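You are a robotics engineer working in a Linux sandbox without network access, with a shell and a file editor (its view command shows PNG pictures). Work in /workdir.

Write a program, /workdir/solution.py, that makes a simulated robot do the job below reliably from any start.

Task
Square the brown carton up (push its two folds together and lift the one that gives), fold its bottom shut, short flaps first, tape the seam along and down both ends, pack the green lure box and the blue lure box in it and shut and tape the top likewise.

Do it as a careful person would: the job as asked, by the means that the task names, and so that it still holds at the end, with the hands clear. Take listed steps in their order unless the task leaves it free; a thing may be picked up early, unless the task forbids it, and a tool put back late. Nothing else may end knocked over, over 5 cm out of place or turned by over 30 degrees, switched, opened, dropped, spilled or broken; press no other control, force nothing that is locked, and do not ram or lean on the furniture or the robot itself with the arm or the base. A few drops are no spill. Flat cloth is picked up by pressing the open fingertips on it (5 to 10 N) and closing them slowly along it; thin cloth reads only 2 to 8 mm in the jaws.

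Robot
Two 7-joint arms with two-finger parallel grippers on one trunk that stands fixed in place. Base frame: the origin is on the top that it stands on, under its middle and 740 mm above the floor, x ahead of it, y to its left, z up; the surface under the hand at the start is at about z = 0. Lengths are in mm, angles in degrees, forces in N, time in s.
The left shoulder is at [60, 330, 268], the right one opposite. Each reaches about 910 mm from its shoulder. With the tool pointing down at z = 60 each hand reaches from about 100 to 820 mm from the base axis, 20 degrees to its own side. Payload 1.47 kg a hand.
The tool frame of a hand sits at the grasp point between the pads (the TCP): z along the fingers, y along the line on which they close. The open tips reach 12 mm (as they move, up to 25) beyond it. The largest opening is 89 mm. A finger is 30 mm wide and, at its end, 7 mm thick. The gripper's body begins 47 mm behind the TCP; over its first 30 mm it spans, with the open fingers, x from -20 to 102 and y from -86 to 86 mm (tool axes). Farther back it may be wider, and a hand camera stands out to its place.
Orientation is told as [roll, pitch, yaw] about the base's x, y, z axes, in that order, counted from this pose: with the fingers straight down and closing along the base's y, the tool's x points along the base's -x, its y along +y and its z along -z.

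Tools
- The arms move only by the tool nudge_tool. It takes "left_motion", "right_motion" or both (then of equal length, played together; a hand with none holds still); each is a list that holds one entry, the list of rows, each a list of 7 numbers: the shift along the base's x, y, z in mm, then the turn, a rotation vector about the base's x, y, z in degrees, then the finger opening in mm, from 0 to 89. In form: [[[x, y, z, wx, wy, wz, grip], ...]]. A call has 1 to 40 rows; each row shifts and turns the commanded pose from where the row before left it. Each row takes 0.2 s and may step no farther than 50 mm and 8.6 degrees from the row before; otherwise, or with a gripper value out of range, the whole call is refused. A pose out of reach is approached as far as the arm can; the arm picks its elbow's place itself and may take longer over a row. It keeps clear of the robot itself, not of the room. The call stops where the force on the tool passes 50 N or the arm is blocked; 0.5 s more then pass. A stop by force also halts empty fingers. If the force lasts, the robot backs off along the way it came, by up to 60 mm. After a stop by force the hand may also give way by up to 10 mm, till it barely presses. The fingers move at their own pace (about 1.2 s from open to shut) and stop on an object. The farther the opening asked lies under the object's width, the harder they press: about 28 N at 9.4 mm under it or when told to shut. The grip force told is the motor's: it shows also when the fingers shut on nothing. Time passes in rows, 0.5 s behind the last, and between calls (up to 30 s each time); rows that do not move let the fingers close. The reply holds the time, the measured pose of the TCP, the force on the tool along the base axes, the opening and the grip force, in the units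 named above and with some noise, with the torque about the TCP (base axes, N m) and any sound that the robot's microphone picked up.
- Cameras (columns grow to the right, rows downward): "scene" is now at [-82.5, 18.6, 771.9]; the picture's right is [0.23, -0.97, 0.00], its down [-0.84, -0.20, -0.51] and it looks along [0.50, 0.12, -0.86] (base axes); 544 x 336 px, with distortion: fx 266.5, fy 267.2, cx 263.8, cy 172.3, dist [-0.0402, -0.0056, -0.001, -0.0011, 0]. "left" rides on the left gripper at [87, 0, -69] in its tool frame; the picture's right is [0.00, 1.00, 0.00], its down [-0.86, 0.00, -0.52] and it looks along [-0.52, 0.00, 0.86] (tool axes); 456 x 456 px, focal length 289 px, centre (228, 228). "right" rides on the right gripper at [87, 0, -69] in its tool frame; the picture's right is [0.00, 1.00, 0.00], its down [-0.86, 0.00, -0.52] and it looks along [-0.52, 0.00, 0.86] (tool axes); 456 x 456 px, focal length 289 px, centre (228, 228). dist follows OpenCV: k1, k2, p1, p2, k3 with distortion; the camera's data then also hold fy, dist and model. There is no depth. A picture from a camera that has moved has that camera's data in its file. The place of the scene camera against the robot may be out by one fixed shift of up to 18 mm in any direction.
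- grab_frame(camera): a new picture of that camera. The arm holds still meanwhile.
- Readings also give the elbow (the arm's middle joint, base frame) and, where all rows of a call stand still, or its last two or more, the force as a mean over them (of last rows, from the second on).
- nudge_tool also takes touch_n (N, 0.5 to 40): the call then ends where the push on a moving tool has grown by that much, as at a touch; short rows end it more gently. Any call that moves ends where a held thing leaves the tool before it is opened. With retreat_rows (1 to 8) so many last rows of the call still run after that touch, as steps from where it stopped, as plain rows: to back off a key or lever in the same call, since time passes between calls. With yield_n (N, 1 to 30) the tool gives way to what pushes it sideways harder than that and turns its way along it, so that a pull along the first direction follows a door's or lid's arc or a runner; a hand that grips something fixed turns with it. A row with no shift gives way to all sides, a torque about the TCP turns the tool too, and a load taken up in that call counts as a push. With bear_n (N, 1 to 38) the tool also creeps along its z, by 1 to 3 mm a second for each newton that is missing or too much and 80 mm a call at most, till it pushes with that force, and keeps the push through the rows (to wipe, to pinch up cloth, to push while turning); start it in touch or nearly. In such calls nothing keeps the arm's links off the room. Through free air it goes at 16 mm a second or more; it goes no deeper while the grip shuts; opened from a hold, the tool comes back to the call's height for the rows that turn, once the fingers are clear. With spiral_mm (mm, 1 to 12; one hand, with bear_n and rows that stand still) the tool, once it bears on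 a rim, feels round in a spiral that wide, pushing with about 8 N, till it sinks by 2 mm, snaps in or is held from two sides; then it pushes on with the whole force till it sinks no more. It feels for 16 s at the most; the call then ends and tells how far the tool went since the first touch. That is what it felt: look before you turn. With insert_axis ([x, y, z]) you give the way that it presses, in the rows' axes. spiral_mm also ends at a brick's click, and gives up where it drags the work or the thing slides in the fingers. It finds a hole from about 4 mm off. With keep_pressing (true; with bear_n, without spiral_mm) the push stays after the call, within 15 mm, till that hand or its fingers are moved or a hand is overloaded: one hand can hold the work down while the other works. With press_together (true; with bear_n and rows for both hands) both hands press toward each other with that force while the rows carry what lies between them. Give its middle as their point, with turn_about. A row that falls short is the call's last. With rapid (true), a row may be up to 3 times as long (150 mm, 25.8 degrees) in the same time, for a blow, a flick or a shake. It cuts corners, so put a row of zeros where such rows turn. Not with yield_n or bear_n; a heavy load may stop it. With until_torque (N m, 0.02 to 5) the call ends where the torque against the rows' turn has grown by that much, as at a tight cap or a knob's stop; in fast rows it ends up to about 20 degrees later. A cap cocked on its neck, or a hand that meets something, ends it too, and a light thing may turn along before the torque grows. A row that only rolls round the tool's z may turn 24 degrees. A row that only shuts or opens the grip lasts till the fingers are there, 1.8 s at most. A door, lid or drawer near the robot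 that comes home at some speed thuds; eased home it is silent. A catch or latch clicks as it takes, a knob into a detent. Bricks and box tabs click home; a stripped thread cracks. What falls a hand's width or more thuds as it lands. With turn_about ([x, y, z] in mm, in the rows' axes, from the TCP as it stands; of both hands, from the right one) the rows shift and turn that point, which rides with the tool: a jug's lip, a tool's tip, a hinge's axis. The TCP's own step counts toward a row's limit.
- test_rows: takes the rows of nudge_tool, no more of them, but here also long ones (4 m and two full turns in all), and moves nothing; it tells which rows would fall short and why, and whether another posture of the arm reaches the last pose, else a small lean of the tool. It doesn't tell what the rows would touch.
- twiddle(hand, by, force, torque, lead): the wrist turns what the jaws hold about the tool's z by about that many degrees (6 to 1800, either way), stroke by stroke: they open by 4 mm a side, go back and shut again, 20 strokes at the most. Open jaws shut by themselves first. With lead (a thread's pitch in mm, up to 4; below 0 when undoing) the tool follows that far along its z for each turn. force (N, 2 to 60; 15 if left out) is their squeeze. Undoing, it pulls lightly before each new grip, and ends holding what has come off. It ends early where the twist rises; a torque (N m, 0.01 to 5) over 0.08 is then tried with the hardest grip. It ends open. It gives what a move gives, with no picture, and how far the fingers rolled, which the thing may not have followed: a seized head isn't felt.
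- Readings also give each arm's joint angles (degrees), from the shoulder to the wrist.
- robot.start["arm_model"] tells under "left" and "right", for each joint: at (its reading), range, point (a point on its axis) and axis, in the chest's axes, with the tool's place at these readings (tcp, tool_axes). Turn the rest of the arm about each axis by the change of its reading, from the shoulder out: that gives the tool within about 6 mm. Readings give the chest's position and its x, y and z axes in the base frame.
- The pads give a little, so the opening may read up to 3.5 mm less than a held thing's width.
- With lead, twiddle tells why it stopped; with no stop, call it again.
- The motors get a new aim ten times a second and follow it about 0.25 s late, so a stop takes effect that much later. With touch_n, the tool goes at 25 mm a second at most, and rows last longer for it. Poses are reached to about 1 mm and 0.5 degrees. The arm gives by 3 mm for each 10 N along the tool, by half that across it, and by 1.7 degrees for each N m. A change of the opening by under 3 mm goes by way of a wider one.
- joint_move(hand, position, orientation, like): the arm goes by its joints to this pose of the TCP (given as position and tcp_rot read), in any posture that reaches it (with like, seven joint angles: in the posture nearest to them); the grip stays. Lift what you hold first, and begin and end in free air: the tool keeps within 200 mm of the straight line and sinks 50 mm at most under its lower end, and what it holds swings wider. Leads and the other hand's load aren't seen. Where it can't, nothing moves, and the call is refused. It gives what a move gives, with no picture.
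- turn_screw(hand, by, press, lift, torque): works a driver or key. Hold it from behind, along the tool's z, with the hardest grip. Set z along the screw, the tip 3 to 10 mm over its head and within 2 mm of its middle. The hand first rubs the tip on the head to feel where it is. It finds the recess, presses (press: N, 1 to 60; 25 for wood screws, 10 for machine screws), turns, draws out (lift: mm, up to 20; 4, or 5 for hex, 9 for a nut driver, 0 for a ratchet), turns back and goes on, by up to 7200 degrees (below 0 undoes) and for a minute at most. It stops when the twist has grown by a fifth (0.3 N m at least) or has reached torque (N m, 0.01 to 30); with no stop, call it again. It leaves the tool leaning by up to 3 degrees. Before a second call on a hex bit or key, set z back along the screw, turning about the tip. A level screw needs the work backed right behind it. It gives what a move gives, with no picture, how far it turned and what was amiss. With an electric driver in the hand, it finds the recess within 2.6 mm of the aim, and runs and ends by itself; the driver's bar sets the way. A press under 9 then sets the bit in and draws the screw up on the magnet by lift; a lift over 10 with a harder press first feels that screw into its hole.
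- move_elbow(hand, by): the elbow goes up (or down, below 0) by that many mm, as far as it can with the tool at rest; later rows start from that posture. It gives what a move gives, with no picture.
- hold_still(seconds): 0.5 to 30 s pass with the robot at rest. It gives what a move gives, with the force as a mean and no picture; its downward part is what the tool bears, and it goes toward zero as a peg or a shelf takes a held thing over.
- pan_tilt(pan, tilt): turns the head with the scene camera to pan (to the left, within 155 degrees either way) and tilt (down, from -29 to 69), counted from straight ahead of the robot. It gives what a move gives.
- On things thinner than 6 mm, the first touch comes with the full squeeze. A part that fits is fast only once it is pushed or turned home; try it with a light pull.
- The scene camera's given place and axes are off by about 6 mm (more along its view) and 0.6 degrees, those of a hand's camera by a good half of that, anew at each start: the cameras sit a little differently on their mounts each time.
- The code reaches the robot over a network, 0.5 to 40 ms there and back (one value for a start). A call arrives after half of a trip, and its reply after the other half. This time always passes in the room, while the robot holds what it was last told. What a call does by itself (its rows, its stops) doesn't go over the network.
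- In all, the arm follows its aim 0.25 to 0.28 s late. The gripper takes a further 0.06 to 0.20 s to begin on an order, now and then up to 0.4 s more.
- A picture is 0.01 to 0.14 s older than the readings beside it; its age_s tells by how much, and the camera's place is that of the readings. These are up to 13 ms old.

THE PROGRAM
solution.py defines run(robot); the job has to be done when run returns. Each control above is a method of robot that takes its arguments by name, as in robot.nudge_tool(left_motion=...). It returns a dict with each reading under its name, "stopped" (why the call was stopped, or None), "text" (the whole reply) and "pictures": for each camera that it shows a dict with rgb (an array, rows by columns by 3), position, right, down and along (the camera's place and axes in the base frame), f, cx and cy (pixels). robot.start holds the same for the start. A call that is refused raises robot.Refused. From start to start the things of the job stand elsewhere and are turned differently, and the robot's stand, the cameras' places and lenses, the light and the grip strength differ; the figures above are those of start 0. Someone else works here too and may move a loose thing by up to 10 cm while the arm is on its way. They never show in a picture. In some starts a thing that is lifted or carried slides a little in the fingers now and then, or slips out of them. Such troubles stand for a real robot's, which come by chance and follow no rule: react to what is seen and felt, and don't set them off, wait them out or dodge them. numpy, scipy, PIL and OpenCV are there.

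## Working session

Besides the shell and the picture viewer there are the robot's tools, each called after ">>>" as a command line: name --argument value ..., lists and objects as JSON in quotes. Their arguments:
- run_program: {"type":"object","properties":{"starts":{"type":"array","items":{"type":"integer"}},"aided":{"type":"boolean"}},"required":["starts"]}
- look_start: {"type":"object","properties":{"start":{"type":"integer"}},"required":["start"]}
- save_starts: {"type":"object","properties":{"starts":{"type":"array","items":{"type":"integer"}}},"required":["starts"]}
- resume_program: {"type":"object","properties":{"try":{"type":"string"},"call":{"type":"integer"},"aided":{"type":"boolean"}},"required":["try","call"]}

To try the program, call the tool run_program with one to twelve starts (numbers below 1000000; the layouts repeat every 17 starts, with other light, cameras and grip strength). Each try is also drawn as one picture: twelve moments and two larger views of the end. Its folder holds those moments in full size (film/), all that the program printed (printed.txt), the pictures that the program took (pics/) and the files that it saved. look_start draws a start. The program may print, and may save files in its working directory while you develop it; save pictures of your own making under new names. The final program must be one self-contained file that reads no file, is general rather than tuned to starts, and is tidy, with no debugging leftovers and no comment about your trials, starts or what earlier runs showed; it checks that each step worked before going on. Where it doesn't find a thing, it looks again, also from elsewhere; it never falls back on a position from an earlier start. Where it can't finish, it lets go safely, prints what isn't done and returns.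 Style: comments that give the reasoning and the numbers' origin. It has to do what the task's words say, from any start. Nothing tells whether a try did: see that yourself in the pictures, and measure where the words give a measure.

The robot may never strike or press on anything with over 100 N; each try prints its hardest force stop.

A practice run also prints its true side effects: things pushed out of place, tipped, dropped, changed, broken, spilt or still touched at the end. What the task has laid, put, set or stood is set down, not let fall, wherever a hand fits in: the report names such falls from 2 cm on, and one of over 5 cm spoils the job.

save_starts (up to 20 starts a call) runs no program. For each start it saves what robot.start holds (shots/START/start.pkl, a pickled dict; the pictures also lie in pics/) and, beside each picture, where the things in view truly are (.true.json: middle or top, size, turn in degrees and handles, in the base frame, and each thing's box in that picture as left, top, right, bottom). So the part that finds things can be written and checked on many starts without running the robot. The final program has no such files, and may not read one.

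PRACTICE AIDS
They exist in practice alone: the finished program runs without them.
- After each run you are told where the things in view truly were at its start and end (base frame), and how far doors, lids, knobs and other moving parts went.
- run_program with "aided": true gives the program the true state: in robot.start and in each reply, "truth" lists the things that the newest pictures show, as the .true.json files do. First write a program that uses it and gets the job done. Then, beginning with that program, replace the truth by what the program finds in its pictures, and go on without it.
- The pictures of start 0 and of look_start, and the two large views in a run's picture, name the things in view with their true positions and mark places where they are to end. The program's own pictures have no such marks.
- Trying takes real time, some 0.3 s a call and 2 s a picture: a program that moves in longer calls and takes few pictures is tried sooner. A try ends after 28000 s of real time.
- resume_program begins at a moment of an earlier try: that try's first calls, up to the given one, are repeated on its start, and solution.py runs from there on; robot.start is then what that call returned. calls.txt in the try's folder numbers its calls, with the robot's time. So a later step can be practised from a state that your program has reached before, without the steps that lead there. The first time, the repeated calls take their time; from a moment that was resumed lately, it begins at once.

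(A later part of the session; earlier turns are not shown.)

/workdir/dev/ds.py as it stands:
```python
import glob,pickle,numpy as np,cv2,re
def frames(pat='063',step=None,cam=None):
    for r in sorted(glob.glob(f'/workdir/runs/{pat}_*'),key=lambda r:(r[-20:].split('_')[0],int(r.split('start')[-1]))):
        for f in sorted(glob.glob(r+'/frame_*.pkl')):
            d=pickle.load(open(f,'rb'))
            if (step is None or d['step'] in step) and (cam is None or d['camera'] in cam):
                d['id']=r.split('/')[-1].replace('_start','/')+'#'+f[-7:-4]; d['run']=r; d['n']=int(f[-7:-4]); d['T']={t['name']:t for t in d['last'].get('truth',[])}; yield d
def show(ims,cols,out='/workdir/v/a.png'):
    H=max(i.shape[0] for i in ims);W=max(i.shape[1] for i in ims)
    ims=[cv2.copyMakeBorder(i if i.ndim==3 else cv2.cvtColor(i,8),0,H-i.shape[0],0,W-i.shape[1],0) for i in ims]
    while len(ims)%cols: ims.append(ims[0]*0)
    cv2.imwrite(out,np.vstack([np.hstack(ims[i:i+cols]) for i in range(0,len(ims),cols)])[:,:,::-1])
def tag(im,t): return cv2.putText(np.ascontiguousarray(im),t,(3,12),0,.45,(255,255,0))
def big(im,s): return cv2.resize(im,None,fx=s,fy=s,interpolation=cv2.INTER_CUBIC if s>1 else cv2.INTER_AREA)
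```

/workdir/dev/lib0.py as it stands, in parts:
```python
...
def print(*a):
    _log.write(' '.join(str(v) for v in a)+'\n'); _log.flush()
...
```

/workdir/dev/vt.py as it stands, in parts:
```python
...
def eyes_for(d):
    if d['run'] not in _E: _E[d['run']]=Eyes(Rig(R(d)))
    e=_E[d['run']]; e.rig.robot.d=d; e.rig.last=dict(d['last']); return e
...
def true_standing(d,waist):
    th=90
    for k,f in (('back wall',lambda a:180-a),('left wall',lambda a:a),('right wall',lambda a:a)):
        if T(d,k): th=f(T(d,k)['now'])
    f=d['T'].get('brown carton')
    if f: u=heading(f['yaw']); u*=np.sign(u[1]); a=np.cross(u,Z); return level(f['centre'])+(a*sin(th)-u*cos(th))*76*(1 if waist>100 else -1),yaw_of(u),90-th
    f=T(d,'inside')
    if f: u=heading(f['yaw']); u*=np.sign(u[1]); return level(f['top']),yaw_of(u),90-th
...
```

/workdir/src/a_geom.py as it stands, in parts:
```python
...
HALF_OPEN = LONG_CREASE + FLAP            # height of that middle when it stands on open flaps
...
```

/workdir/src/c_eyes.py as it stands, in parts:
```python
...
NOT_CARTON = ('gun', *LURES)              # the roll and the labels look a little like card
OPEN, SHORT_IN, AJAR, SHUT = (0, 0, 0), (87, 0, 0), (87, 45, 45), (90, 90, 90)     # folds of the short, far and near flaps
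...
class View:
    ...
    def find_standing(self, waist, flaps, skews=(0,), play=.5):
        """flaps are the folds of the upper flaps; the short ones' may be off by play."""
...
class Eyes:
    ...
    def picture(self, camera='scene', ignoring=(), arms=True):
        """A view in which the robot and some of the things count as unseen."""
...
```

```bash
cd /workdir/dev; cat > t14.py <<'E'
from vt import *
seen={}
for d in frames('06[567]',cam=['scene'],step=(5,6,8)):
    f=d['T'].get('brown carton')
    if not f: continue
    k=(d['run'],d['step'])
    if d['step']==8 and f['centre'][2]>100 or d['step']!=5 and k in seen: continue
    seen[k]=1
    e=eyes_for(d); e.correction,e.bench=d['cal']; e.rig.things=d['things']; v=e.picture(ignoring=NOT_CARTON)
    if d['step']==5:
        a=v.find_standing(HALF_OPEN,OPEN); b=v.find_standing(HALF_OPEN,(75,0,0))
        w=[t['now'] for n,t in d['T'].items() if n.endswith('wall')]
        print(d['id'],f'{a[0]:.3f} {b[0]:.3f} d={100*(a[0]-b[0]):.1f}',w[:1],[t['now'] for n,t in d['T'].items() if 'left bottom' in n],np.array(a[1:5]),np.r_[true_standing(d,HALF_OPEN)[0][:2],true_standing(d,HALF_OPEN)[1]])
E
python3 t14.py; ./lg 067/28 328 366 | grep -v "joint"
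```

```text
065/17#139 0.944 0.898 d=4.6 [91.0] [-0.4] [299.8 -35.9  89.3  -0.5] [299. -35.  89.]
065/17#148 0.896 0.925 d=-2.9 [89.2] [84.1] [299.9 -33.2  88.3  -0.1] [299.  -35.4  89. ]
065/19#126 0.933 0.903 d=2.9 [90.9] [0.0] [299.1 -37.7  89.2   0.6] [300.  -35.1  89. ]
065/19#135 0.895 0.914 d=-1.9 [89.7] [85.2] [300.1 -37.   87.6   0.4] [298.9 -38.1  88. ]
065/22#109 0.924 0.894 d=3.0 [90.5] [-0.4] [299.  -36.3  89.9   0.6] [296.  -34.7  89. ]
065/22#118 0.888 0.906 d=-1.8 [89.6] [84.3] [298.7 -34.5  88.4   0.6] [294.9 -36.2  88. ]
066/17#162 0.948 0.904 d=4.5 [91.1] [-0.0] [299.9 -36.3  89.4  -0.7] [300.  -35.9  89. ]
066/17#171 0.895 0.927 d=-3.3 [89.9] [84.2] [299.9 -32.9  88.4  -0.9] [299.  -36.5  89. ]
066/19#133 0.927 0.899 d=2.8 [90.9] [-0.5] [299.1 -38.3  89.1   0.5] [299.  -35.1  89. ]
066/19#142 0.897 0.911 d=-1.5 [89.8] [84.7] [300.1 -36.9  87.8   0.5] [298.9 -37.9  88. ]
066/20#132 0.933 0.909 d=2.4 [91.0] [-0.8] [297.7 -39.3  89.3   2. ] [296. -35.  89.]
066/20#141 0.894 0.921 d=-2.7 [89.9] [84.5] [299.  -36.1  87.7  -0.1] [296.  -37.5  89. ]
066/26#105 0.939 0.878 d=6.0 [89.9] [-0.6] [299.5 -36.   90.2   1.3] [297.  -35.1  90. ]
066/26#114 0.909 0.939 d=-3.1 [89.5] [84.1] [299.5 -32.7  88.2  -1.2] [297.  -35.7  90. ]
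066/27#106 0.952 0.887 d=6.5 [90.1] [-0.2] [301.  -35.3  90.5   0.8] [303.  -35.9  90. ]
066/27#115 0.936 0.957 d=-2.2 [88.8] [84.9] [300.4 -30.8  89.7  -0.2] [303.  -35.6  90. ]
067/18#120 0.957 0.911 d=4.6 [89.6] [-0.1] [297.2 -36.1  90.2   1.5] [296.  -35.5  90. ]
067/18#129 0.940 0.955 d=-1.5 [89.6] [83.4] [299.8 -31.8  88.3  -0.5] [296.  -33.9  89. ]
067/19#127 0.932 0.901 d=3.1 [90.7] [0.3] [300.  -36.   89.4   0.6] [300.  -34.4  89. ]
067/19#136 0.895 0.914 d=-1.9 [89.6] [84.3] [300.6 -33.5  87.7   0.3] [298.9 -36.2  88. ]
067/21#119 0.947 0.901 d=4.6 [89.9] [-0.5] [299.7 -34.4  90.2   1.9] [298.  -35.1  90. ]
067/23#108 0.944 0.896 d=4.9 [90.5] [-0.8] [298.9 -36.9  90.1   1. ] [299.  -36.7  89. ]
067/23#117 0.905 0.943 d=-3.7 [89.7] [83.6] [299.7 -31.9  88.8  -0.5] [299.  -34.4  90. ]
067/26#114 0.935 0.880 d=5.5 [90.1] [-0.4] [300.  -35.7  90.1   1. ] [297.  -35.9  90. ]
067/26#123 0.910 0.941 d=-3.0 [89.2] [83.1] [300.3 -30.3  87.5  -0.7] [297.  -33.4  89. ]
067/27#096 0.950 0.883 d=6.7 [89.7] [-0.2] [300.6 -34.   90.4   1.3] [303.  -35.4  90. ]
067/28#150 0.947 0.922 d=2.5 [90.8] [-1.0] [300.8 -39.2  89.7   0.6] [298.  -36.3  89. ]
067/28#159 0.915 0.931 d=-1.7 [89.5] [83.3] [301.4 -37.4  88.2   0.4] [297.9 -37.3  88. ]
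067/30#125 0.951 0.924 d=2.7 [90.8] [0.1] [301.1 -40.8  90.    1.8] [298.  -35.3  89. ]
067/30#134 0.916 0.942 d=-2.6 [89.8] [85.3] [300.9 -41.   88.5  -0.3] [298.  -40.6  89. ]
067/31#115 0.950 0.905 d=4.4 [90.2] [-0.6] [299.3 -38.   90.2   1.5] [300.  -34.7  90. ]
067/31#124 0.924 0.946 d=-2.2 [89.7] [85.3] [299.3 -36.7  87.9  -1.1] [300.  -38.7  89. ]
067/32#134 0.932 0.876 d=5.6 [89.8] [-0.2] [298.7 -34.   90.    1.3] [297.  -35.3  90. ]
067/32#143 0.910 0.945 d=-3.5 [89.2] [84.7] [298.4 -29.7  88.   -0.9] [297.  -34.1  90. ]
#328 614s L [304 -32 267] F[0.4 0.1 0. ] w56.0 
#329 614s pic left bbf:89.9 brown@[381,-35,45]y-91t90 bw:91.0 fbf:90.2 lbf:89.9 rbf:89.9 
 > lure_below left ([310.9 -33.2 56. ] y119.5)
===== 11 fold the top call 330
#331 616s pic scene brown@[381,-35,45]y-91t90 
 > find_standing (0.92 304.99 -39.12 89.59 0.07 1.68 -0.19 0.02)
#332 618s L [301 446 331] F[-0.3 -0.8 0.1] w88.9 R [ 344 -478 344] F[-0.2 -0.2 -0.7] w0.0 g22 
#335 626s L [306 -14 148] F[1.5 3.3 1.7] w88.9 R [ 340 -134 146] F[ 0.7 -1.6 4.5] w0.0 g22 
#336 628s R [ 349 -116 132] F[ -1.7 -15.3 33.7] w0.0 g22 
#337 631s L [307 -34 105] F[-0.5 8. 12.8] w87.2 
#338 633s R [ 337 -184 253] F[-0.3 -1.3 0.7] w0.0 g22 
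#339 634s L [306 -36 102] F[-1.6 6.1 16.8] w87.2 
#340 636s L [306 -36 101] F[-0.1 7.9 21.7] w87.2 
#342 641s R [ 372 -111 159] F[17.3 -4. 26.8] w0.0 g22 
#343 643s L [270 5 203] F[ 0.1 -0.7 -0.4] w88.6 
#344 645s R [ 342 -111 120] F[ 1. -1. -0.2] w0.0 g22 
#345 646s R [ 343 -110 114] F[ 0.6 0. -0.2] w0.0 g23 
#346 648s R [ 343 -110 109] F[ 1.2 -0.5 0.4] w0.0 g22 
#347 650s R [ 343 -110 102] F[ 0. -0.1 0.5] w0.0 g23 
TROUBLE the right hand finds nothing firm to press on ['rig.press(RIGHT, -Z, HOLD_FORCE, 3, 20)', "raise Trouble(f'the {hand} hand finds nothing firm 
#348 650s pic scene bbf:90.0 brown@[330,-49,45]y-103t90 bw:92.6 fbf:90.1 ftf:8.8 lbf:89.8 ltf:87.5 rbf:89.8 rtf:57.8
#349 651s L [266 6 293] F[-0.6 0.6 -0.1] w88.6 
#350 654s R [ 350 -111 295] F[-0.7 0.2 0.1] w0.0 g23 
===== 11 fold the top call 353
#354 660s pic scene brown@[330,-49,45]y-103t90 
 > find_standing (0.84 252.55 -36.90 77.25 -3.71 7.61 5.38 0.04)
#355 662s L [301 446 331] F[ 0.3 1.6 -0.4] w88.6 R [ 345 -478 345] F[-0.4 -0.4 -1. ] w0.0 g23 
#358 671s L [259 -14 148] F[0.1 1.2 0.7] w88.6 R [ 265 -137 143] F[-1.4 -0.5 -1.2] w0.0 g23 
#359 674s R [ 281 -121 132] F[ -6.3 -14.1 42.3] w0.0 g22 
#360 676s L [254 -32 105] F[-2.5 10.7 14.1] w86.3 
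#361 678s R [ 254 -186 256] F[0.7 0.1 0.1] w0.0 g23 
#362 680s L [254 -35 101] F[-2.9 5.9 16.6] w86.5 
#363 681s L [254 -35 100] F[-0.4 8.5 19.7] w86.5 
#364 682s L [254 -36 100] F[-1.4 9.3 24. ] w86.5 
#366 689s R [ 308 -124 163] F[ 2.5 -1.8 2.3] w0.0 g23 STOP row 12 (right hand): the force on the tool passed its limit at 5 
TROUBLE stopped in row 12 (right hand): the force on the tool passed its limit at 50 N (the readings are from after the stop); the commanded pose is n
```

```bash
cd /workdir; wc -l src/*; cat src/a_geom.py src/b_arm.py
```

```text
  226 src/a_geom.py
  317 src/b_arm.py
  445 src/c_eyes.py
  755 src/d_job.py
   18 src/e_run.py
 1761 total
"""Square up a flat carton, tape its bottom, pack two lure boxes and tape its top.

Lengths are in mm, angles in degrees and forces in N, all in the robot's base frame.
A pose is a pair (TCP, matrix whose columns are the tool's axes).
"""
import contextlib
import itertools
import re

import cv2
import numpy as np
from scipy.spatial.transform import Rotation

X, Y, Z = np.eye(3)
LEFT, RIGHT = HANDS = ('left', 'right')
SIDE = {LEFT: 1, RIGHT: -1}
OTHER = {LEFT: RIGHT, RIGHT: LEFT}
TOOL_DOWN = np.diag([-1., 1., -1.])       # the attitude that roll, pitch and yaw count from

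# The carton, as measured with the hand cameras.
LONG, SHORT, CARD = 220., 150., 4.        # inside lengths of its walls; thickness of the card
FLAP = 76.                                # from a flap's crease to its edge
LONG_CREASE, SHORT_CREASE = 43.3, 39.3    # the flaps' creases, from the middle of the walls
HALF_OPEN = LONG_CREASE + FLAP            # height of that middle when it stands on open flaps
HALF_SHUT = LONG_CREASE + CARD / 2        # and when it stands on shut ones
END = LONG / 2 + CARD                     # from the middle to the outside of an end wall
FLAT = LONG + SHORT                       # from fold to fold while it is flat
LURE_BOX = np.array([165., 50., 32.])
LURES = ('green', 'blue')

# The tape gun lies on its side. Its axes: a from handle to roller, c up, b = c x a; the origin is
# on the bench under the middle of its outline.
ROLL_AT, ROLL_RADIUS, HUB_RADIUS, ROLL_TOP = np.array([37., 10., 0.]), 56., 38., 54.
KNOB_RADIUS = 14.                         # it stands 4 mm proud of the hub, over the centre of mass
ROLLER_AT, ROLLER_RADIUS = np.array([141., -50., 29.]), 12.5
HANDLE_AT, HANDLE_SIZE = np.array([-90., -17., 29.]), np.array([135., 22., 30.])
GUN_BALLS = [(141, -50, 29, 28), (100, -30, 29, 35), (34, 10, 29, 62), (-70, -17, 29, 20),
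             (-110, -17, 29, 20), (-145, -17, 29, 20)]     # middles and radii that cover it
GUN_GRASP = np.array([-51., -17., 31.5])  # as near to the roll as the fingers fit
# The fingers slant along the handle, so that the wrist is above the gun while taping. At 47 degrees
# the handle's end meets the palm, which keeps the gun's weight from turning it any farther.
GUN_SLANT = 45.5

# Places chosen so that both arms reach all that they must with room to spare.
SQUARING_FOLD = np.array([320., 105., 0.])    # the flat carton's left fold
DRAG_AT = 130.                                # from there to the fingers that slide it
WORK_PLACE = np.array([300., -35., 0.])       # the standing carton, its long side along y


class Trouble(Exception):
    """A step did not do what it should."""


def vec(*values):
    return np.array(values, float)


def unit(v):
    return np.asarray(v, float) / np.linalg.norm(v)


def cos(angle):
    return np.cos(np.radians(angle))


def sin(angle):
    return np.sin(np.radians(angle))


def wrap(angle, period=360):
    return (angle + period / 2) % period - period / 2


def heading(yaw):
    return vec(cos(yaw), sin(yaw), 0)


def yaw_of(v):
    return np.degrees(np.arctan2(v[1], v[0]))


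def level(point, z=0.):
    return vec(point[0], point[1], z)


def rot(axis, angle):
    return cv2.Rodrigues(unit(axis) * np.radians(angle))[0]


def turn_between(start, end):
    return Rotation.from_matrix(end @ start.T).as_rotvec(degrees=True)


def attitude(along, camera):
    """Tool axes with the fingers along one direction and the camera toward another."""
    z = unit(along)
    x = unit(camera - z * (camera @ z))
    return np.column_stack([x, np.cross(z, x), z])


def upright(camera, lean=0.):
    """Fingers down; the wrist leans toward the camera's side, or away from it when below 0."""
    return attitude(-Z * cos(lean) - camera * sin(lean), camera)


def looking_down(place, side):
    """The pose that puts the hand's camera at a place, looking straight down, on that side of the fingers."""
    axes = upright(side, -31.2)
    return place - axes @ vec(87, 0, -69), axes


def gun_axes(forward):
    return np.column_stack([forward, np.cross(Z, forward), Z])


def gun_in_hand(slant, grasp):
    """The gun's origin and axes in the frame of the tool that holds it so."""
    axes = upright(X, -slant).T
    return -axes @ grasp, axes


def tip_length(opening):
    """How far the tips reach beyond the TCP: 12.2 when open, and they swing on 55 mm links."""
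    return 12.2 + np.sqrt(55 ** 2 - (35.5 - (89 - opening) / 2) ** 2) - 42.


def on_tips(point, axes, opening=0.):
    """The pose that puts the fingertips' leading edge at a point below them. Tips are 30 wide."""
    edge = -15 * np.clip(axes[2, 0] / sin(3), -1, 1)
    return point - axes @ vec(edge, 0, tip_length(opening)), axes


def shifted(pose, by):
    return pose[0] + by, pose[1]


def backed_off(pose, distance):
    return shifted(pose, -pose[1][:, 2] * distance)


def swung(pose, pivot, turn):
    return pivot + turn @ (pose[0] - pivot), turn @ pose[1]


def steps_between(start, end, step, turn):
    shift, angle = np.linalg.norm(end[0] - start[0]), np.linalg.norm(turn_between(start[1], end[1]))
    return max(1, int(np.ceil(max(shift / step, angle / turn) - 1e-6)))


def blend(start, end, count):
    """So many evenly spaced poses, the last of which is the end."""
    turn = np.radians(turn_between(start[1], end[1]))
    return [(start[0] + (end[0] - start[0]) * t, cv2.Rodrigues(turn * t)[0] @ start[1])
            for t in np.arange(1, count + 1) / count]


def block_distance(points, block):
    """Distance of points from a block (middle, axes, half sizes); below 0 inside it."""
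    middle, axes, half = block
    beyond = np.abs((points - middle) @ axes) - half
    return np.linalg.norm(np.maximum(beyond, 0), axis=-1) + np.minimum(beyond.max(axis=-1), 0)


def block_corners(block):
    middle, axes, half = block
    return middle + (np.array(list(itertools.product((-1, 1), repeat=3))) * half) @ axes.T


def block_between(low, high):
    return (vec(*low) + high) / 2, np.eye(3), (vec(*high) - low) / 2


class Carton:
    """The standing carton: its middle on the bench, its long direction (to the left), its waist's height."""

    def __init__(self, middle, along, waist, skew=0., short_fold=0.):
        self.middle, self.along, self.waist, self.skew = level(middle), unit(level(along)), waist, skew
        self.short_fold = short_fold                   # how far its upper short flaps are folded in
        self.ahead = np.cross(self.along, Z)
        self.across = rot(Z, -skew) @ self.ahead       # the way its end walls run
        self.top = waist + HALF_SHUT

    def in_place(self):
        return np.linalg.norm(self.middle - WORK_PLACE) < 25 and self.along @ Y > cos(8)

    def at(self, ahead, along, height):
        return self.middle + self.ahead * ahead + self.along * along + Z * height

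    def block(self, top):
        return self.at(0, 0, top / 2), np.column_stack([self.ahead, self.along, Z]), vec(SHORT / 2 + CARD, END, top / 2)

    def on_flap(self, outward, axes, angle, radius, opening=0., aside=0.):
        """The pose in which the fingertips touch an upper flap from outside, folded in by an angle.

        radius counts from the crease to the tips' inner edge, which keeps its place on the card and so does
        not drag the carton. aside counts along the crease (to the left on a long flap, ahead on a short one)."""
        if abs(outward @ self.along) > .5:
            crease = self.at(aside, 0, self.waist + SHORT_CREASE) + outward * (LONG + CARD) / 2
        else:
            crease = self.at(0, aside, self.waist + LONG_CREASE) + outward * (SHORT + CARD) / 2
        up, out = Z * cos(angle) - outward * sin(angle), Z * sin(angle) + outward * cos(angle)
        tips = np.array([axes @ vec(x, y * (7 + opening / 2), tip_length(opening)) for x in (-15, 15) for y in (-1, 1)])
        tcp = crease + up * radius - axes @ vec(-15 * np.sign(axes[:, 0] @ outward), 0, tip_length(opening))
        return tcp + out * (CARD / 2 - ((tcp + tips - crease) @ out).min()), axes


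def lure_block(middle, along):
    return level(middle, max(middle[2], LURE_BOX[2] / 2)), np.column_stack([along, np.cross(Z, along), Z]), LURE_BOX / 2


def flat_block(fold, across):
    """The flat carton from the middle of its left fold and the direction from its right fold to that."""
    return (level(fold - across * FLAT / 2, 6), np.column_stack([np.cross(across, Z), across, Z]),
            vec(HALF_OPEN, FLAT / 2, 6))


def rim(block):
    """Points round a lying block's outline, 10 mm over the bench."""
    t = np.linspace(-1, 1, 13)
    square = np.vstack([np.column_stack([t, 0 * t + side, 0 * t]) for side in (-1, 1)])
    points = block[0] + (np.vstack([square, square[:, [1, 0, 2]]]) * block[2]) @ block[1].T
    return points * vec(1, 1, 0) + Z * 10


def gap_between(one, other):
    return min(block_distance(rim(one), other).min(), block_distance(level(other[0], 10), one))

# ---------------------------------------------------------------------------------------------
# Arms and room
# ---------------------------------------------------------------------------------------------

# What the arms keep out of, measured with the head camera and widened to hold wherever it stands.
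ROOM = [block_between(*corners) for corners in (
    ((-900, -900, -200), (900, 900, 0)),        # the bench
    ((-900, -900, 0), (900, -685, 1200)),       # the wall on the right
    ((485, -900, 630), (900, 900, 665)),        # the shelf
    ((500, 30, 0), (900, 480, 70)),             # the baskets
    ((500, -900, 0), (900, -400, 125)),
    ((380, 250, 0), (500, 440, 60)),            # the socks
    ((365, -900, 0), (500, -615, 62)),
    ((-100, -45, 0), (20, 45, 130)))]           # the foot of the head's mast
ROOM.append((vec(620, -170, 75), rot(Y, 36), vec(100, 270, 165)))     # the leaning leaflet
ROOM.append((vec(-58, 0, 400), rot(Y, -4), vec(36, 32, 420)))         # the head's mast

# Balls (link, share of its length, sideways offset, radius) that cover the upper arm and the forearm's two parts.
# The robot's own guard keeps 20 mm farther off the shoulder than its housing reaches.
ARM_BALLS = np.array([[0, 0, -20, 70], [0, 0, 62, 74], [0, .4, 55, 62], [0, .5, 0, 52], [0, .75, 0, 52], [0, 1, 0, 52],
                      [1, 0, -76, 52], [1, .7, -58, 50], [1, 0, 0, 52], [1, 1, 0, 50],
                      [2, .3, 0, 45], [2, .5, -45, 32], [2, .75, -60, 30], [2, 1, -45, 42], [2, 1, 25, 45]])
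# Balls (x, y, z in the tool's axes, radius) that cover the wrist, the gripper and its camera.
HAND_BALLS = np.array([[0, 0, -260, 48], [0, 0, -215, 48], [0, 0, -170, 48], [0, 0, -130, 48],
                       [0, 0, -90, 42], [0, 45, -75, 35], [0, -45, -75, 35], [85, 0, -80, 27],
                       [-40, 0, -105, 25]], float)
FINGER_BALLS = np.array([[0, 30, -5, 27], [0, -30, -5, 27]], float)
NO_LOAD = np.empty((0, 4))
# Joint angles that keep each arm out of the other's way and of the head camera's view of the work.
REST = {LEFT: vec(36, -58, -35, 133, -29, 98, 10), RIGHT: vec(15, -38, -30, 126, -17, 87, -8)}
LEAST_MARGIN = -3.     # the balls and blocks are all a little too large
HOLD_FORCE = 25.       # at a friction of 0.3, enough to hold the carton against the tape gun's push


class Arm:
    """One arm's kinematics, for many postures (rows of seven angles) at once."""

    def __init__(self, model, chest, side):
        self.zero = np.radians(model['at'])
        self.low, self.high = np.array(model['range'], float).T
        self.axes = np.array([unit(axis) for axis in model['axis']])
        self.cross = np.array([np.cross(np.eye(3), axis) for axis in self.axes])
        points = np.vstack([model['point'], model['tcp']]) + chest
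        self.base, self.links = points[0], np.diff(points, axis=0)
        u, _, v = np.linalg.svd(np.array(model['tool_axes'], float).T)
        self.tool = u @ v
        self.to_bend = -230 * np.sign(self.links[3] @ self.axes[4])     # the forearm is cranked
        straight = self.forward(np.zeros((1, 7)))[3][0]
        self.sideways = -side * np.sign(straight[1::2] @ straight[1])   # the left arm's angles are mirrored
        # Postures to search from: elbow up and forearm ahead.
        self.seeds = np.random.RandomState(0).uniform([-70, -50, -80, 70, -70, 30, -170],
                                                      [90, 40, 80, 160, 70, 110, 170], (48, 7))

    def forward(self, postures):
        """TCP, tool axes, and a point on each joint with its axis."""
        angles = (np.radians(postures) - self.zero)[..., None, None]
        turns = np.eye(3) + np.sin(angles) * self.cross + (1 - np.cos(angles)) * (self.cross @ self.cross)
        for joint in range(1, 7):
            turns[:, joint] = turns[:, joint - 1] @ turns[:, joint]
        points = self.base + np.cumsum(np.einsum('nkij,kj->nki', turns, self.links), axis=1)
        joints = np.concatenate([np.broadcast_to(self.base, (len(points), 1, 3)), points[:, :6]], axis=1)
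        return points[:, 6], turns[:, 6] @ self.tool, joints, np.einsum('nkij,kj->nki', turns, self.axes)

    def solve(self, pose, postures, rounds):
        """Least change of the postures that reaches a pose, as the arm's own control moves it."""
        for _ in range(rounds):
            tcp, tool, joints, axes = self.forward(postures)
            turn = Rotation.from_matrix(pose[1] @ tool.transpose(0, 2, 1)).as_rotvec()
            miss = np.hstack([pose[0] - tcp, 200 * turn])       # a radian counts as 200 mm
            error = np.linalg.norm(miss, axis=1)
            miss *= (80 / np.maximum(error, 80))[:, None]
            jacobian = np.concatenate([np.cross(axes, tcp[:, None] - joints), 200 * axes], axis=2)
            damped = np.linalg.solve(jacobian.transpose(0, 2, 1) @ jacobian + 60 * np.eye(6), miss[..., None])
            postures = np.clip(postures + np.degrees(jacobian @ damped)[..., 0], self.low, self.high)
        return postures, error

    def balls(self, postures, extra=None):
        """Middles and radii of balls that cover the arm from the shoulder to the hand."""
        tcp, tool, joints, axes = self.forward(postures)
        bend = joints[:, 4] + axes[:, 4] * self.to_bend
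        starts = np.stack([joints[:, 1], joints[:, 3], bend], axis=1)
        ends = np.stack([joints[:, 2], bend, joints[:, 4]], axis=1)
        link = ARM_BALLS[:, 0].astype(int)
        middles = (starts[:, link] + (ends - starts)[:, link] * ARM_BALLS[:, 1:2]
                   + (axes[:, 1::2] * self.sideways[:, None])[:, link] * ARM_BALLS[:, 2:3])
        hand = HAND_BALLS if extra is None else np.vstack([HAND_BALLS, extra])
        middles = np.concatenate([middles, tcp[:, None] + hand[:, :3] @ tool.transpose(0, 2, 1)], axis=1)
        return middles, np.r_[ARM_BALLS[:, 3], hand[:, 3]]

    def clearance(self, postures, blocks, balls=None, extra=None):
        """The least gap to some blocks and balls, to the robot's two pedestals and to its own shoulder."""
        middles, radii = self.balls(postures, extra)
        gap = np.min([block_distance(middles, block) for block in blocks], axis=0)
        fore = np.count_nonzero(ARM_BALLS[:, 0] < 2) + 2        # only what lies beyond can meet its own arm
        for side, first in ((1, fore), (-1, 0)):
            nearest = np.clip(middles * Z, 0, 270) + level(self.base * vec(1, side, 1))
            gap[:, first:] = np.minimum(gap, np.linalg.norm(middles - nearest, axis=2) - 62)[:, first:]
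        own = np.linalg.norm(middles[:, fore:, None] - middles[:, None, :3], axis=3) - 58
        gap[:, fore:] = np.minimum(gap[:, fore:], own.min(axis=2))
        gap[:, :2] = 999        # the shoulder only turns on the spot
        if balls is not None:
            away = np.linalg.norm(middles[:, :, None] - balls[0], axis=3) - balls[1]
            gap = np.minimum(gap, away.min(axis=2))
        return (gap - radii).min(axis=1)

    def postures_for(self, poses, present, balls=None, blocks=()):
        """Postures at the first pose from which the arm can run through the rest, and their margins."""
        starts, error = self.solve(poses[0], np.vstack([present, self.seeds]), 45)
        starts = starts[(error < .5) & (starts[:, 5] > -10) & (np.abs(starts[:, [2, 4]]) < 125).all(axis=1)]
        postures, margin = starts, np.full(len(starts), 999.)
        path = [poses[0]] + [pose for a, b in zip(poses, poses[1:])
                             for pose in blend(a, b, steps_between(a, b, 35, 10))]
        for pose in path if len(starts) else ():
            before = postures
            postures, error = self.solve(pose, postures, 4)
            to_limit = np.minimum(postures - self.low, self.high - postures).min(axis=1)
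            jump = np.abs(postures - before).max(axis=1)        # large near a singular posture
            # A degree to a joint's end counts as 3 mm of room.
            margin = np.min([margin, 3 * to_limit, 110 - 2.5 * jump, np.where(error < 2, 999, -999),
                             self.clearance(postures, ROOM + list(blocks), balls)], axis=0)
        return starts, margin

    def route_margin(self, start, ends, blocks, balls, extra):
        """Room along the joints' straight way to each end posture; its very ends count for less."""
        t = np.linspace(0, 1, 15)[1:]
        way = (start + (ends - start)[:, None] * t[:, None]).reshape(-1, 7)
        gap = self.clearance(way, blocks, balls, extra).reshape(len(ends), -1)
        here = self.clearance(start[None], blocks, balls, extra)
        grace = np.maximum(20 - here, 0) * (1 - t) ** 2 + np.maximum(20 - gap[:, -1:], 0) * t ** 2
        # joint_move refuses ways that stray 200 mm from the straight line or sink by 50 mm.
        tcp = self.forward(way)[0].reshape(len(ends), -1, 3)
        first, last = self.forward(start[None])[0][0], tcp[:, -1:]
        line = last - first
        along = np.clip(((tcp - first) * line).sum(axis=2) / ((line ** 2).sum(axis=2) + 1e-6), 0, 1)
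        stray = np.linalg.norm(tcp - first - along[..., None] * line, axis=2)
        sink = np.minimum(first[2], last[..., 2]) - tcp[..., 2]
        return np.min([gap + grace, 195 - stray, 3 * (48 - sink)], axis=0).min(axis=1)


def rows_through(poses, opening):
    return [[*map(float, b[0] - a[0]), *map(float, turn_between(a[1], b[1])), float(opening)]
            for a, b in zip(poses, poses[1:])]


class Rig:
    """The robot's controls, with the commanded poses kept and the replies checked."""

    def __init__(self, robot):
        self.robot, self.last = robot, dict(robot.start)
        chest = vec(*self.last['chest position'])
        self.arm = {hand: Arm(self.last['arm_model'][hand], chest, SIDE[hand]) for hand in HANDS}
        self.pose = {hand: self.measured(hand) for hand in HANDS}
        self.opening = {hand: min(self.width(hand), 89.) for hand in HANDS}
        self.load = {hand: NO_LOAD for hand in HANDS}               # balls round what a hand holds
        self.things = {}                                            # blocks round what lies about
        self.sounds = []

    def measured(self, hand):
        turn = Rotation.from_euler('xyz', self.last[hand + '_tcp_rot'], degrees=True)
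        return vec(*self.last[hand + '_position']), turn.as_matrix() @ TOOL_DOWN

    def force(self, hand):
        return vec(*self.last[hand + '_wrist_force'])

    def width(self, hand):
        return self.last[hand + '_width']

    def holds(self, hand):
        return self.opening[hand] == 0 and self.width(hand) > 1.5

    def posture(self, hand):
        return vec(*self.last[hand + '_joint angles'])

    def balls(self, hand):
        middles, radii = self.arm[hand].balls(self.posture(hand)[None], np.vstack([FINGER_BALLS, self.load[hand]]))
        return middles[0], radii

    def call(self, control, **arguments):
        reply = getattr(self.robot, control)(**arguments)
        self.last.update(reply)
        for heard in re.findall(r'^heard: (.*)$', reply['text'], re.M):
            self.sounds += heard.split(', ')
        return reply

    def wait(self, seconds):
        self.call('hold_still', seconds=seconds)

    def move(self, paths, step=40., grip=None, settle=0, **options):
        """Run hands through equally long lists of poses. Tells whether a touch ended the move.

        grip gives new openings; settle adds rows at rest, over which the force is averaged."""
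        self.opening.update(grip or {})
        ways = {hand: [self.pose[hand]] for hand in paths}
        for ends in zip(*paths.values()):
            count = max(steps_between(way[-1], end, step, 8.) for way, end in zip(ways.values(), ends))
            for way, end in zip(ways.values(), ends):
                way += blend(way[-1], end, count)
        ways = {hand: way[1:] + way[-1:] * settle for hand, way in ways.items()}
        while any(ways.values()):
            motions = {hand + '_motion': [rows_through([self.pose[hand]] + way[:40], self.opening[hand])]
                       for hand, way in ways.items()}
            reply = self.call('nudge_tool', **motions, **options)
            stop, short = reply['stopped'], 'out of reach' in reply['text']
            if not stop and not short:
                self.pose.update({hand: way[:40][-1] for hand, way in ways.items()})
                ways = {hand: way[40:] for hand, way in ways.items()}
                continue
            self.pose.update({hand: self.measured(hand) for hand in (HANDS if stop else paths)})
            if stop and 'as was asked' in stop:
                return True
            slipped = re.search(r'row (\d+) \((left|right) hand\): the held thing left', stop or '')
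            if slipped and not len(self.load[slipped[2]]):
                # A flap that slid out from between empty fingers is no loss: go on from that row.
                rest = {hand: way[min(int(slipped[1]), len(way) - 1):] for hand, way in ways.items()}
                return self.move(rest, step, **options)
            raise Trouble(stop or 'a pose is out of reach')
        self.check_loads()
        return False

    def check_loads(self):
        for hand in HANDS:
            if len(self.load[hand]) and not self.holds(hand):
                raise Trouble(f'what the {hand} hand held has slipped out')

    def go(self, hand, *poses, grip=None, **options):
        return self.move({hand: list(poses)}, grip=None if grip is None else {hand: grip}, **options)

    def shift(self, hand, by, **options):
        return self.go(hand, shifted(self.pose[hand], by), **options)

    def set_grip(self, **openings):
        self.move({hand: [self.pose[hand]] for hand in openings}, grip=openings)

    def press(self, hand, direction, force, stiffness, most, free=np.zeros(3)):
        """Advance by small steps till the hand pushes with a force; free is what it reads in the air.

        Unlike a stop by touch, this leaves the other hand's push as it is. Tells the way gone."""
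        gone = 0.
        for _ in range(20):
            missing = force + (self.force(hand) - free) @ direction
            if abs(missing) < 1 + .1 * force:
                return gone
            step = float(np.clip(missing / stiffness, -6, 6))
            gone += step
            if abs(gone) > most:
                break
            self.shift(hand, direction * step, step=3, settle=3)
        raise Trouble(f'the {hand} hand finds nothing firm to press on')

    def hold_down(self, hand, most):
        """Bear on the carton. The arm yields sideways as it does, at 2 N a mm; that push is taken out
        again, for it would use up the carton's friction on the bench."""
        self.press(hand, -Z, HOLD_FORCE, 3, most)
        self.shift(hand, level(self.force(hand)) / 2, settle=2)

    def margin(self, hand, poses, blocks=()):
        """The best margin with which a hand could run through these poses."""
        return self.arm[hand].postures_for(poses, self.posture(hand), self.balls(OTHER[hand]), blocks)[1].max(initial=-999)

    def reaches(self, hand, poses):
        """The robot's own word on whether a hand can run through these poses from where it is."""
        rows = rows_through([self.pose[hand], *poses], self.opening[hand])
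        return 'every row is in reach' in self.robot.test_rows(**{hand + '_motion': [rows]})['text']

    def travel(self, hand, poses, mind_other=True):
        """Go through free air to the first pose, in a posture that suits the others as well."""
        other = self.balls(OTHER[hand]) if mind_other else None
        ends, margins = self.arm[hand].postures_for(poses, self.posture(hand), other)
        if margins.max(initial=-999) < LEAST_MARGIN:
            raise Trouble(f'the {hand} hand cannot reach {np.round(poses[0][0])}')
        good = margins >= min(margins.max() - 8, 30)
        self.assume(hand, ends[good], margins[good])

    def rest(self, *hands):
        for hand in hands:
            if np.abs(self.posture(hand) - REST[hand]).max() > 6:
                self.assume(hand, REST[hand][None])

    def assume(self, hand, ends, margins=0):
        """Move by the joints, clear of everything, into the best of some postures."""
        arm, other = self.arm[hand], self.balls(OTHER[hand])
        blocks, extra = ROOM + list(self.things.values()), np.vstack([FINGER_BALLS, self.load[hand]])
        chance = np.random.RandomState(1)
        for refusals in range(8):
            start = self.posture(hand)
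            rooms = arm.route_margin(start, ends, blocks, other, extra)
            pick = (3 * np.minimum(rooms, 25) + .5 * np.minimum(margins, 50) - .06 * np.abs(ends - start).sum(axis=1)).argmax()
            end, room = ends[pick], -999 if refusals % 2 else rooms[pick]
            route = [end]
            if room < 12:
                # Go round by way of a posture between the two with the hand raised or drawn in.
                between = (start + end) / 2
                vias = between + chance.uniform(-1, 1, (150, 7)) * vec(35, 30, 30, 30, 30, 30, 40) * (1 + refusals / 6)
                vias = np.clip(vias, arm.low + 10, arm.high - 10)
                rooms = np.min([arm.clearance(vias, blocks, other, extra)] + [
                    arm.route_margin(posture, vias, blocks, other, extra) for posture in (start, end)], axis=0)
                pick = (np.minimum(rooms, 30) - .02 * np.abs(vias - between).sum(axis=1)).argmax()
                if rooms[pick] > room:
                    room, route = rooms[pick], [vias[pick], end]
            if room >= LEAST_MARGIN and all(self.joint_move(hand, posture) for posture in route):
                return
        raise Trouble(f'the {hand} hand has no free way')

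    def joint_move(self, hand, posture):
        """Tells whether the robot's own guard let the arm go."""
        tcp, tool = [part[0] for part in self.arm[hand].forward(posture[None])[:2]]
        angles = Rotation.from_matrix(tool @ TOOL_DOWN.T).as_euler('xyz', degrees=True)
        try:
            reply = self.call('joint_move', hand=hand, position=tcp.tolist(), orientation=angles.tolist(), like=posture.tolist())
        except self.robot.Refused:
            return False
        self.pose.update({each: self.measured(each) for each in (HANDS if reply['stopped'] else [hand])})
        if reply['stopped']:
            raise Trouble(reply['stopped'])
        self.check_loads()
        return True
```

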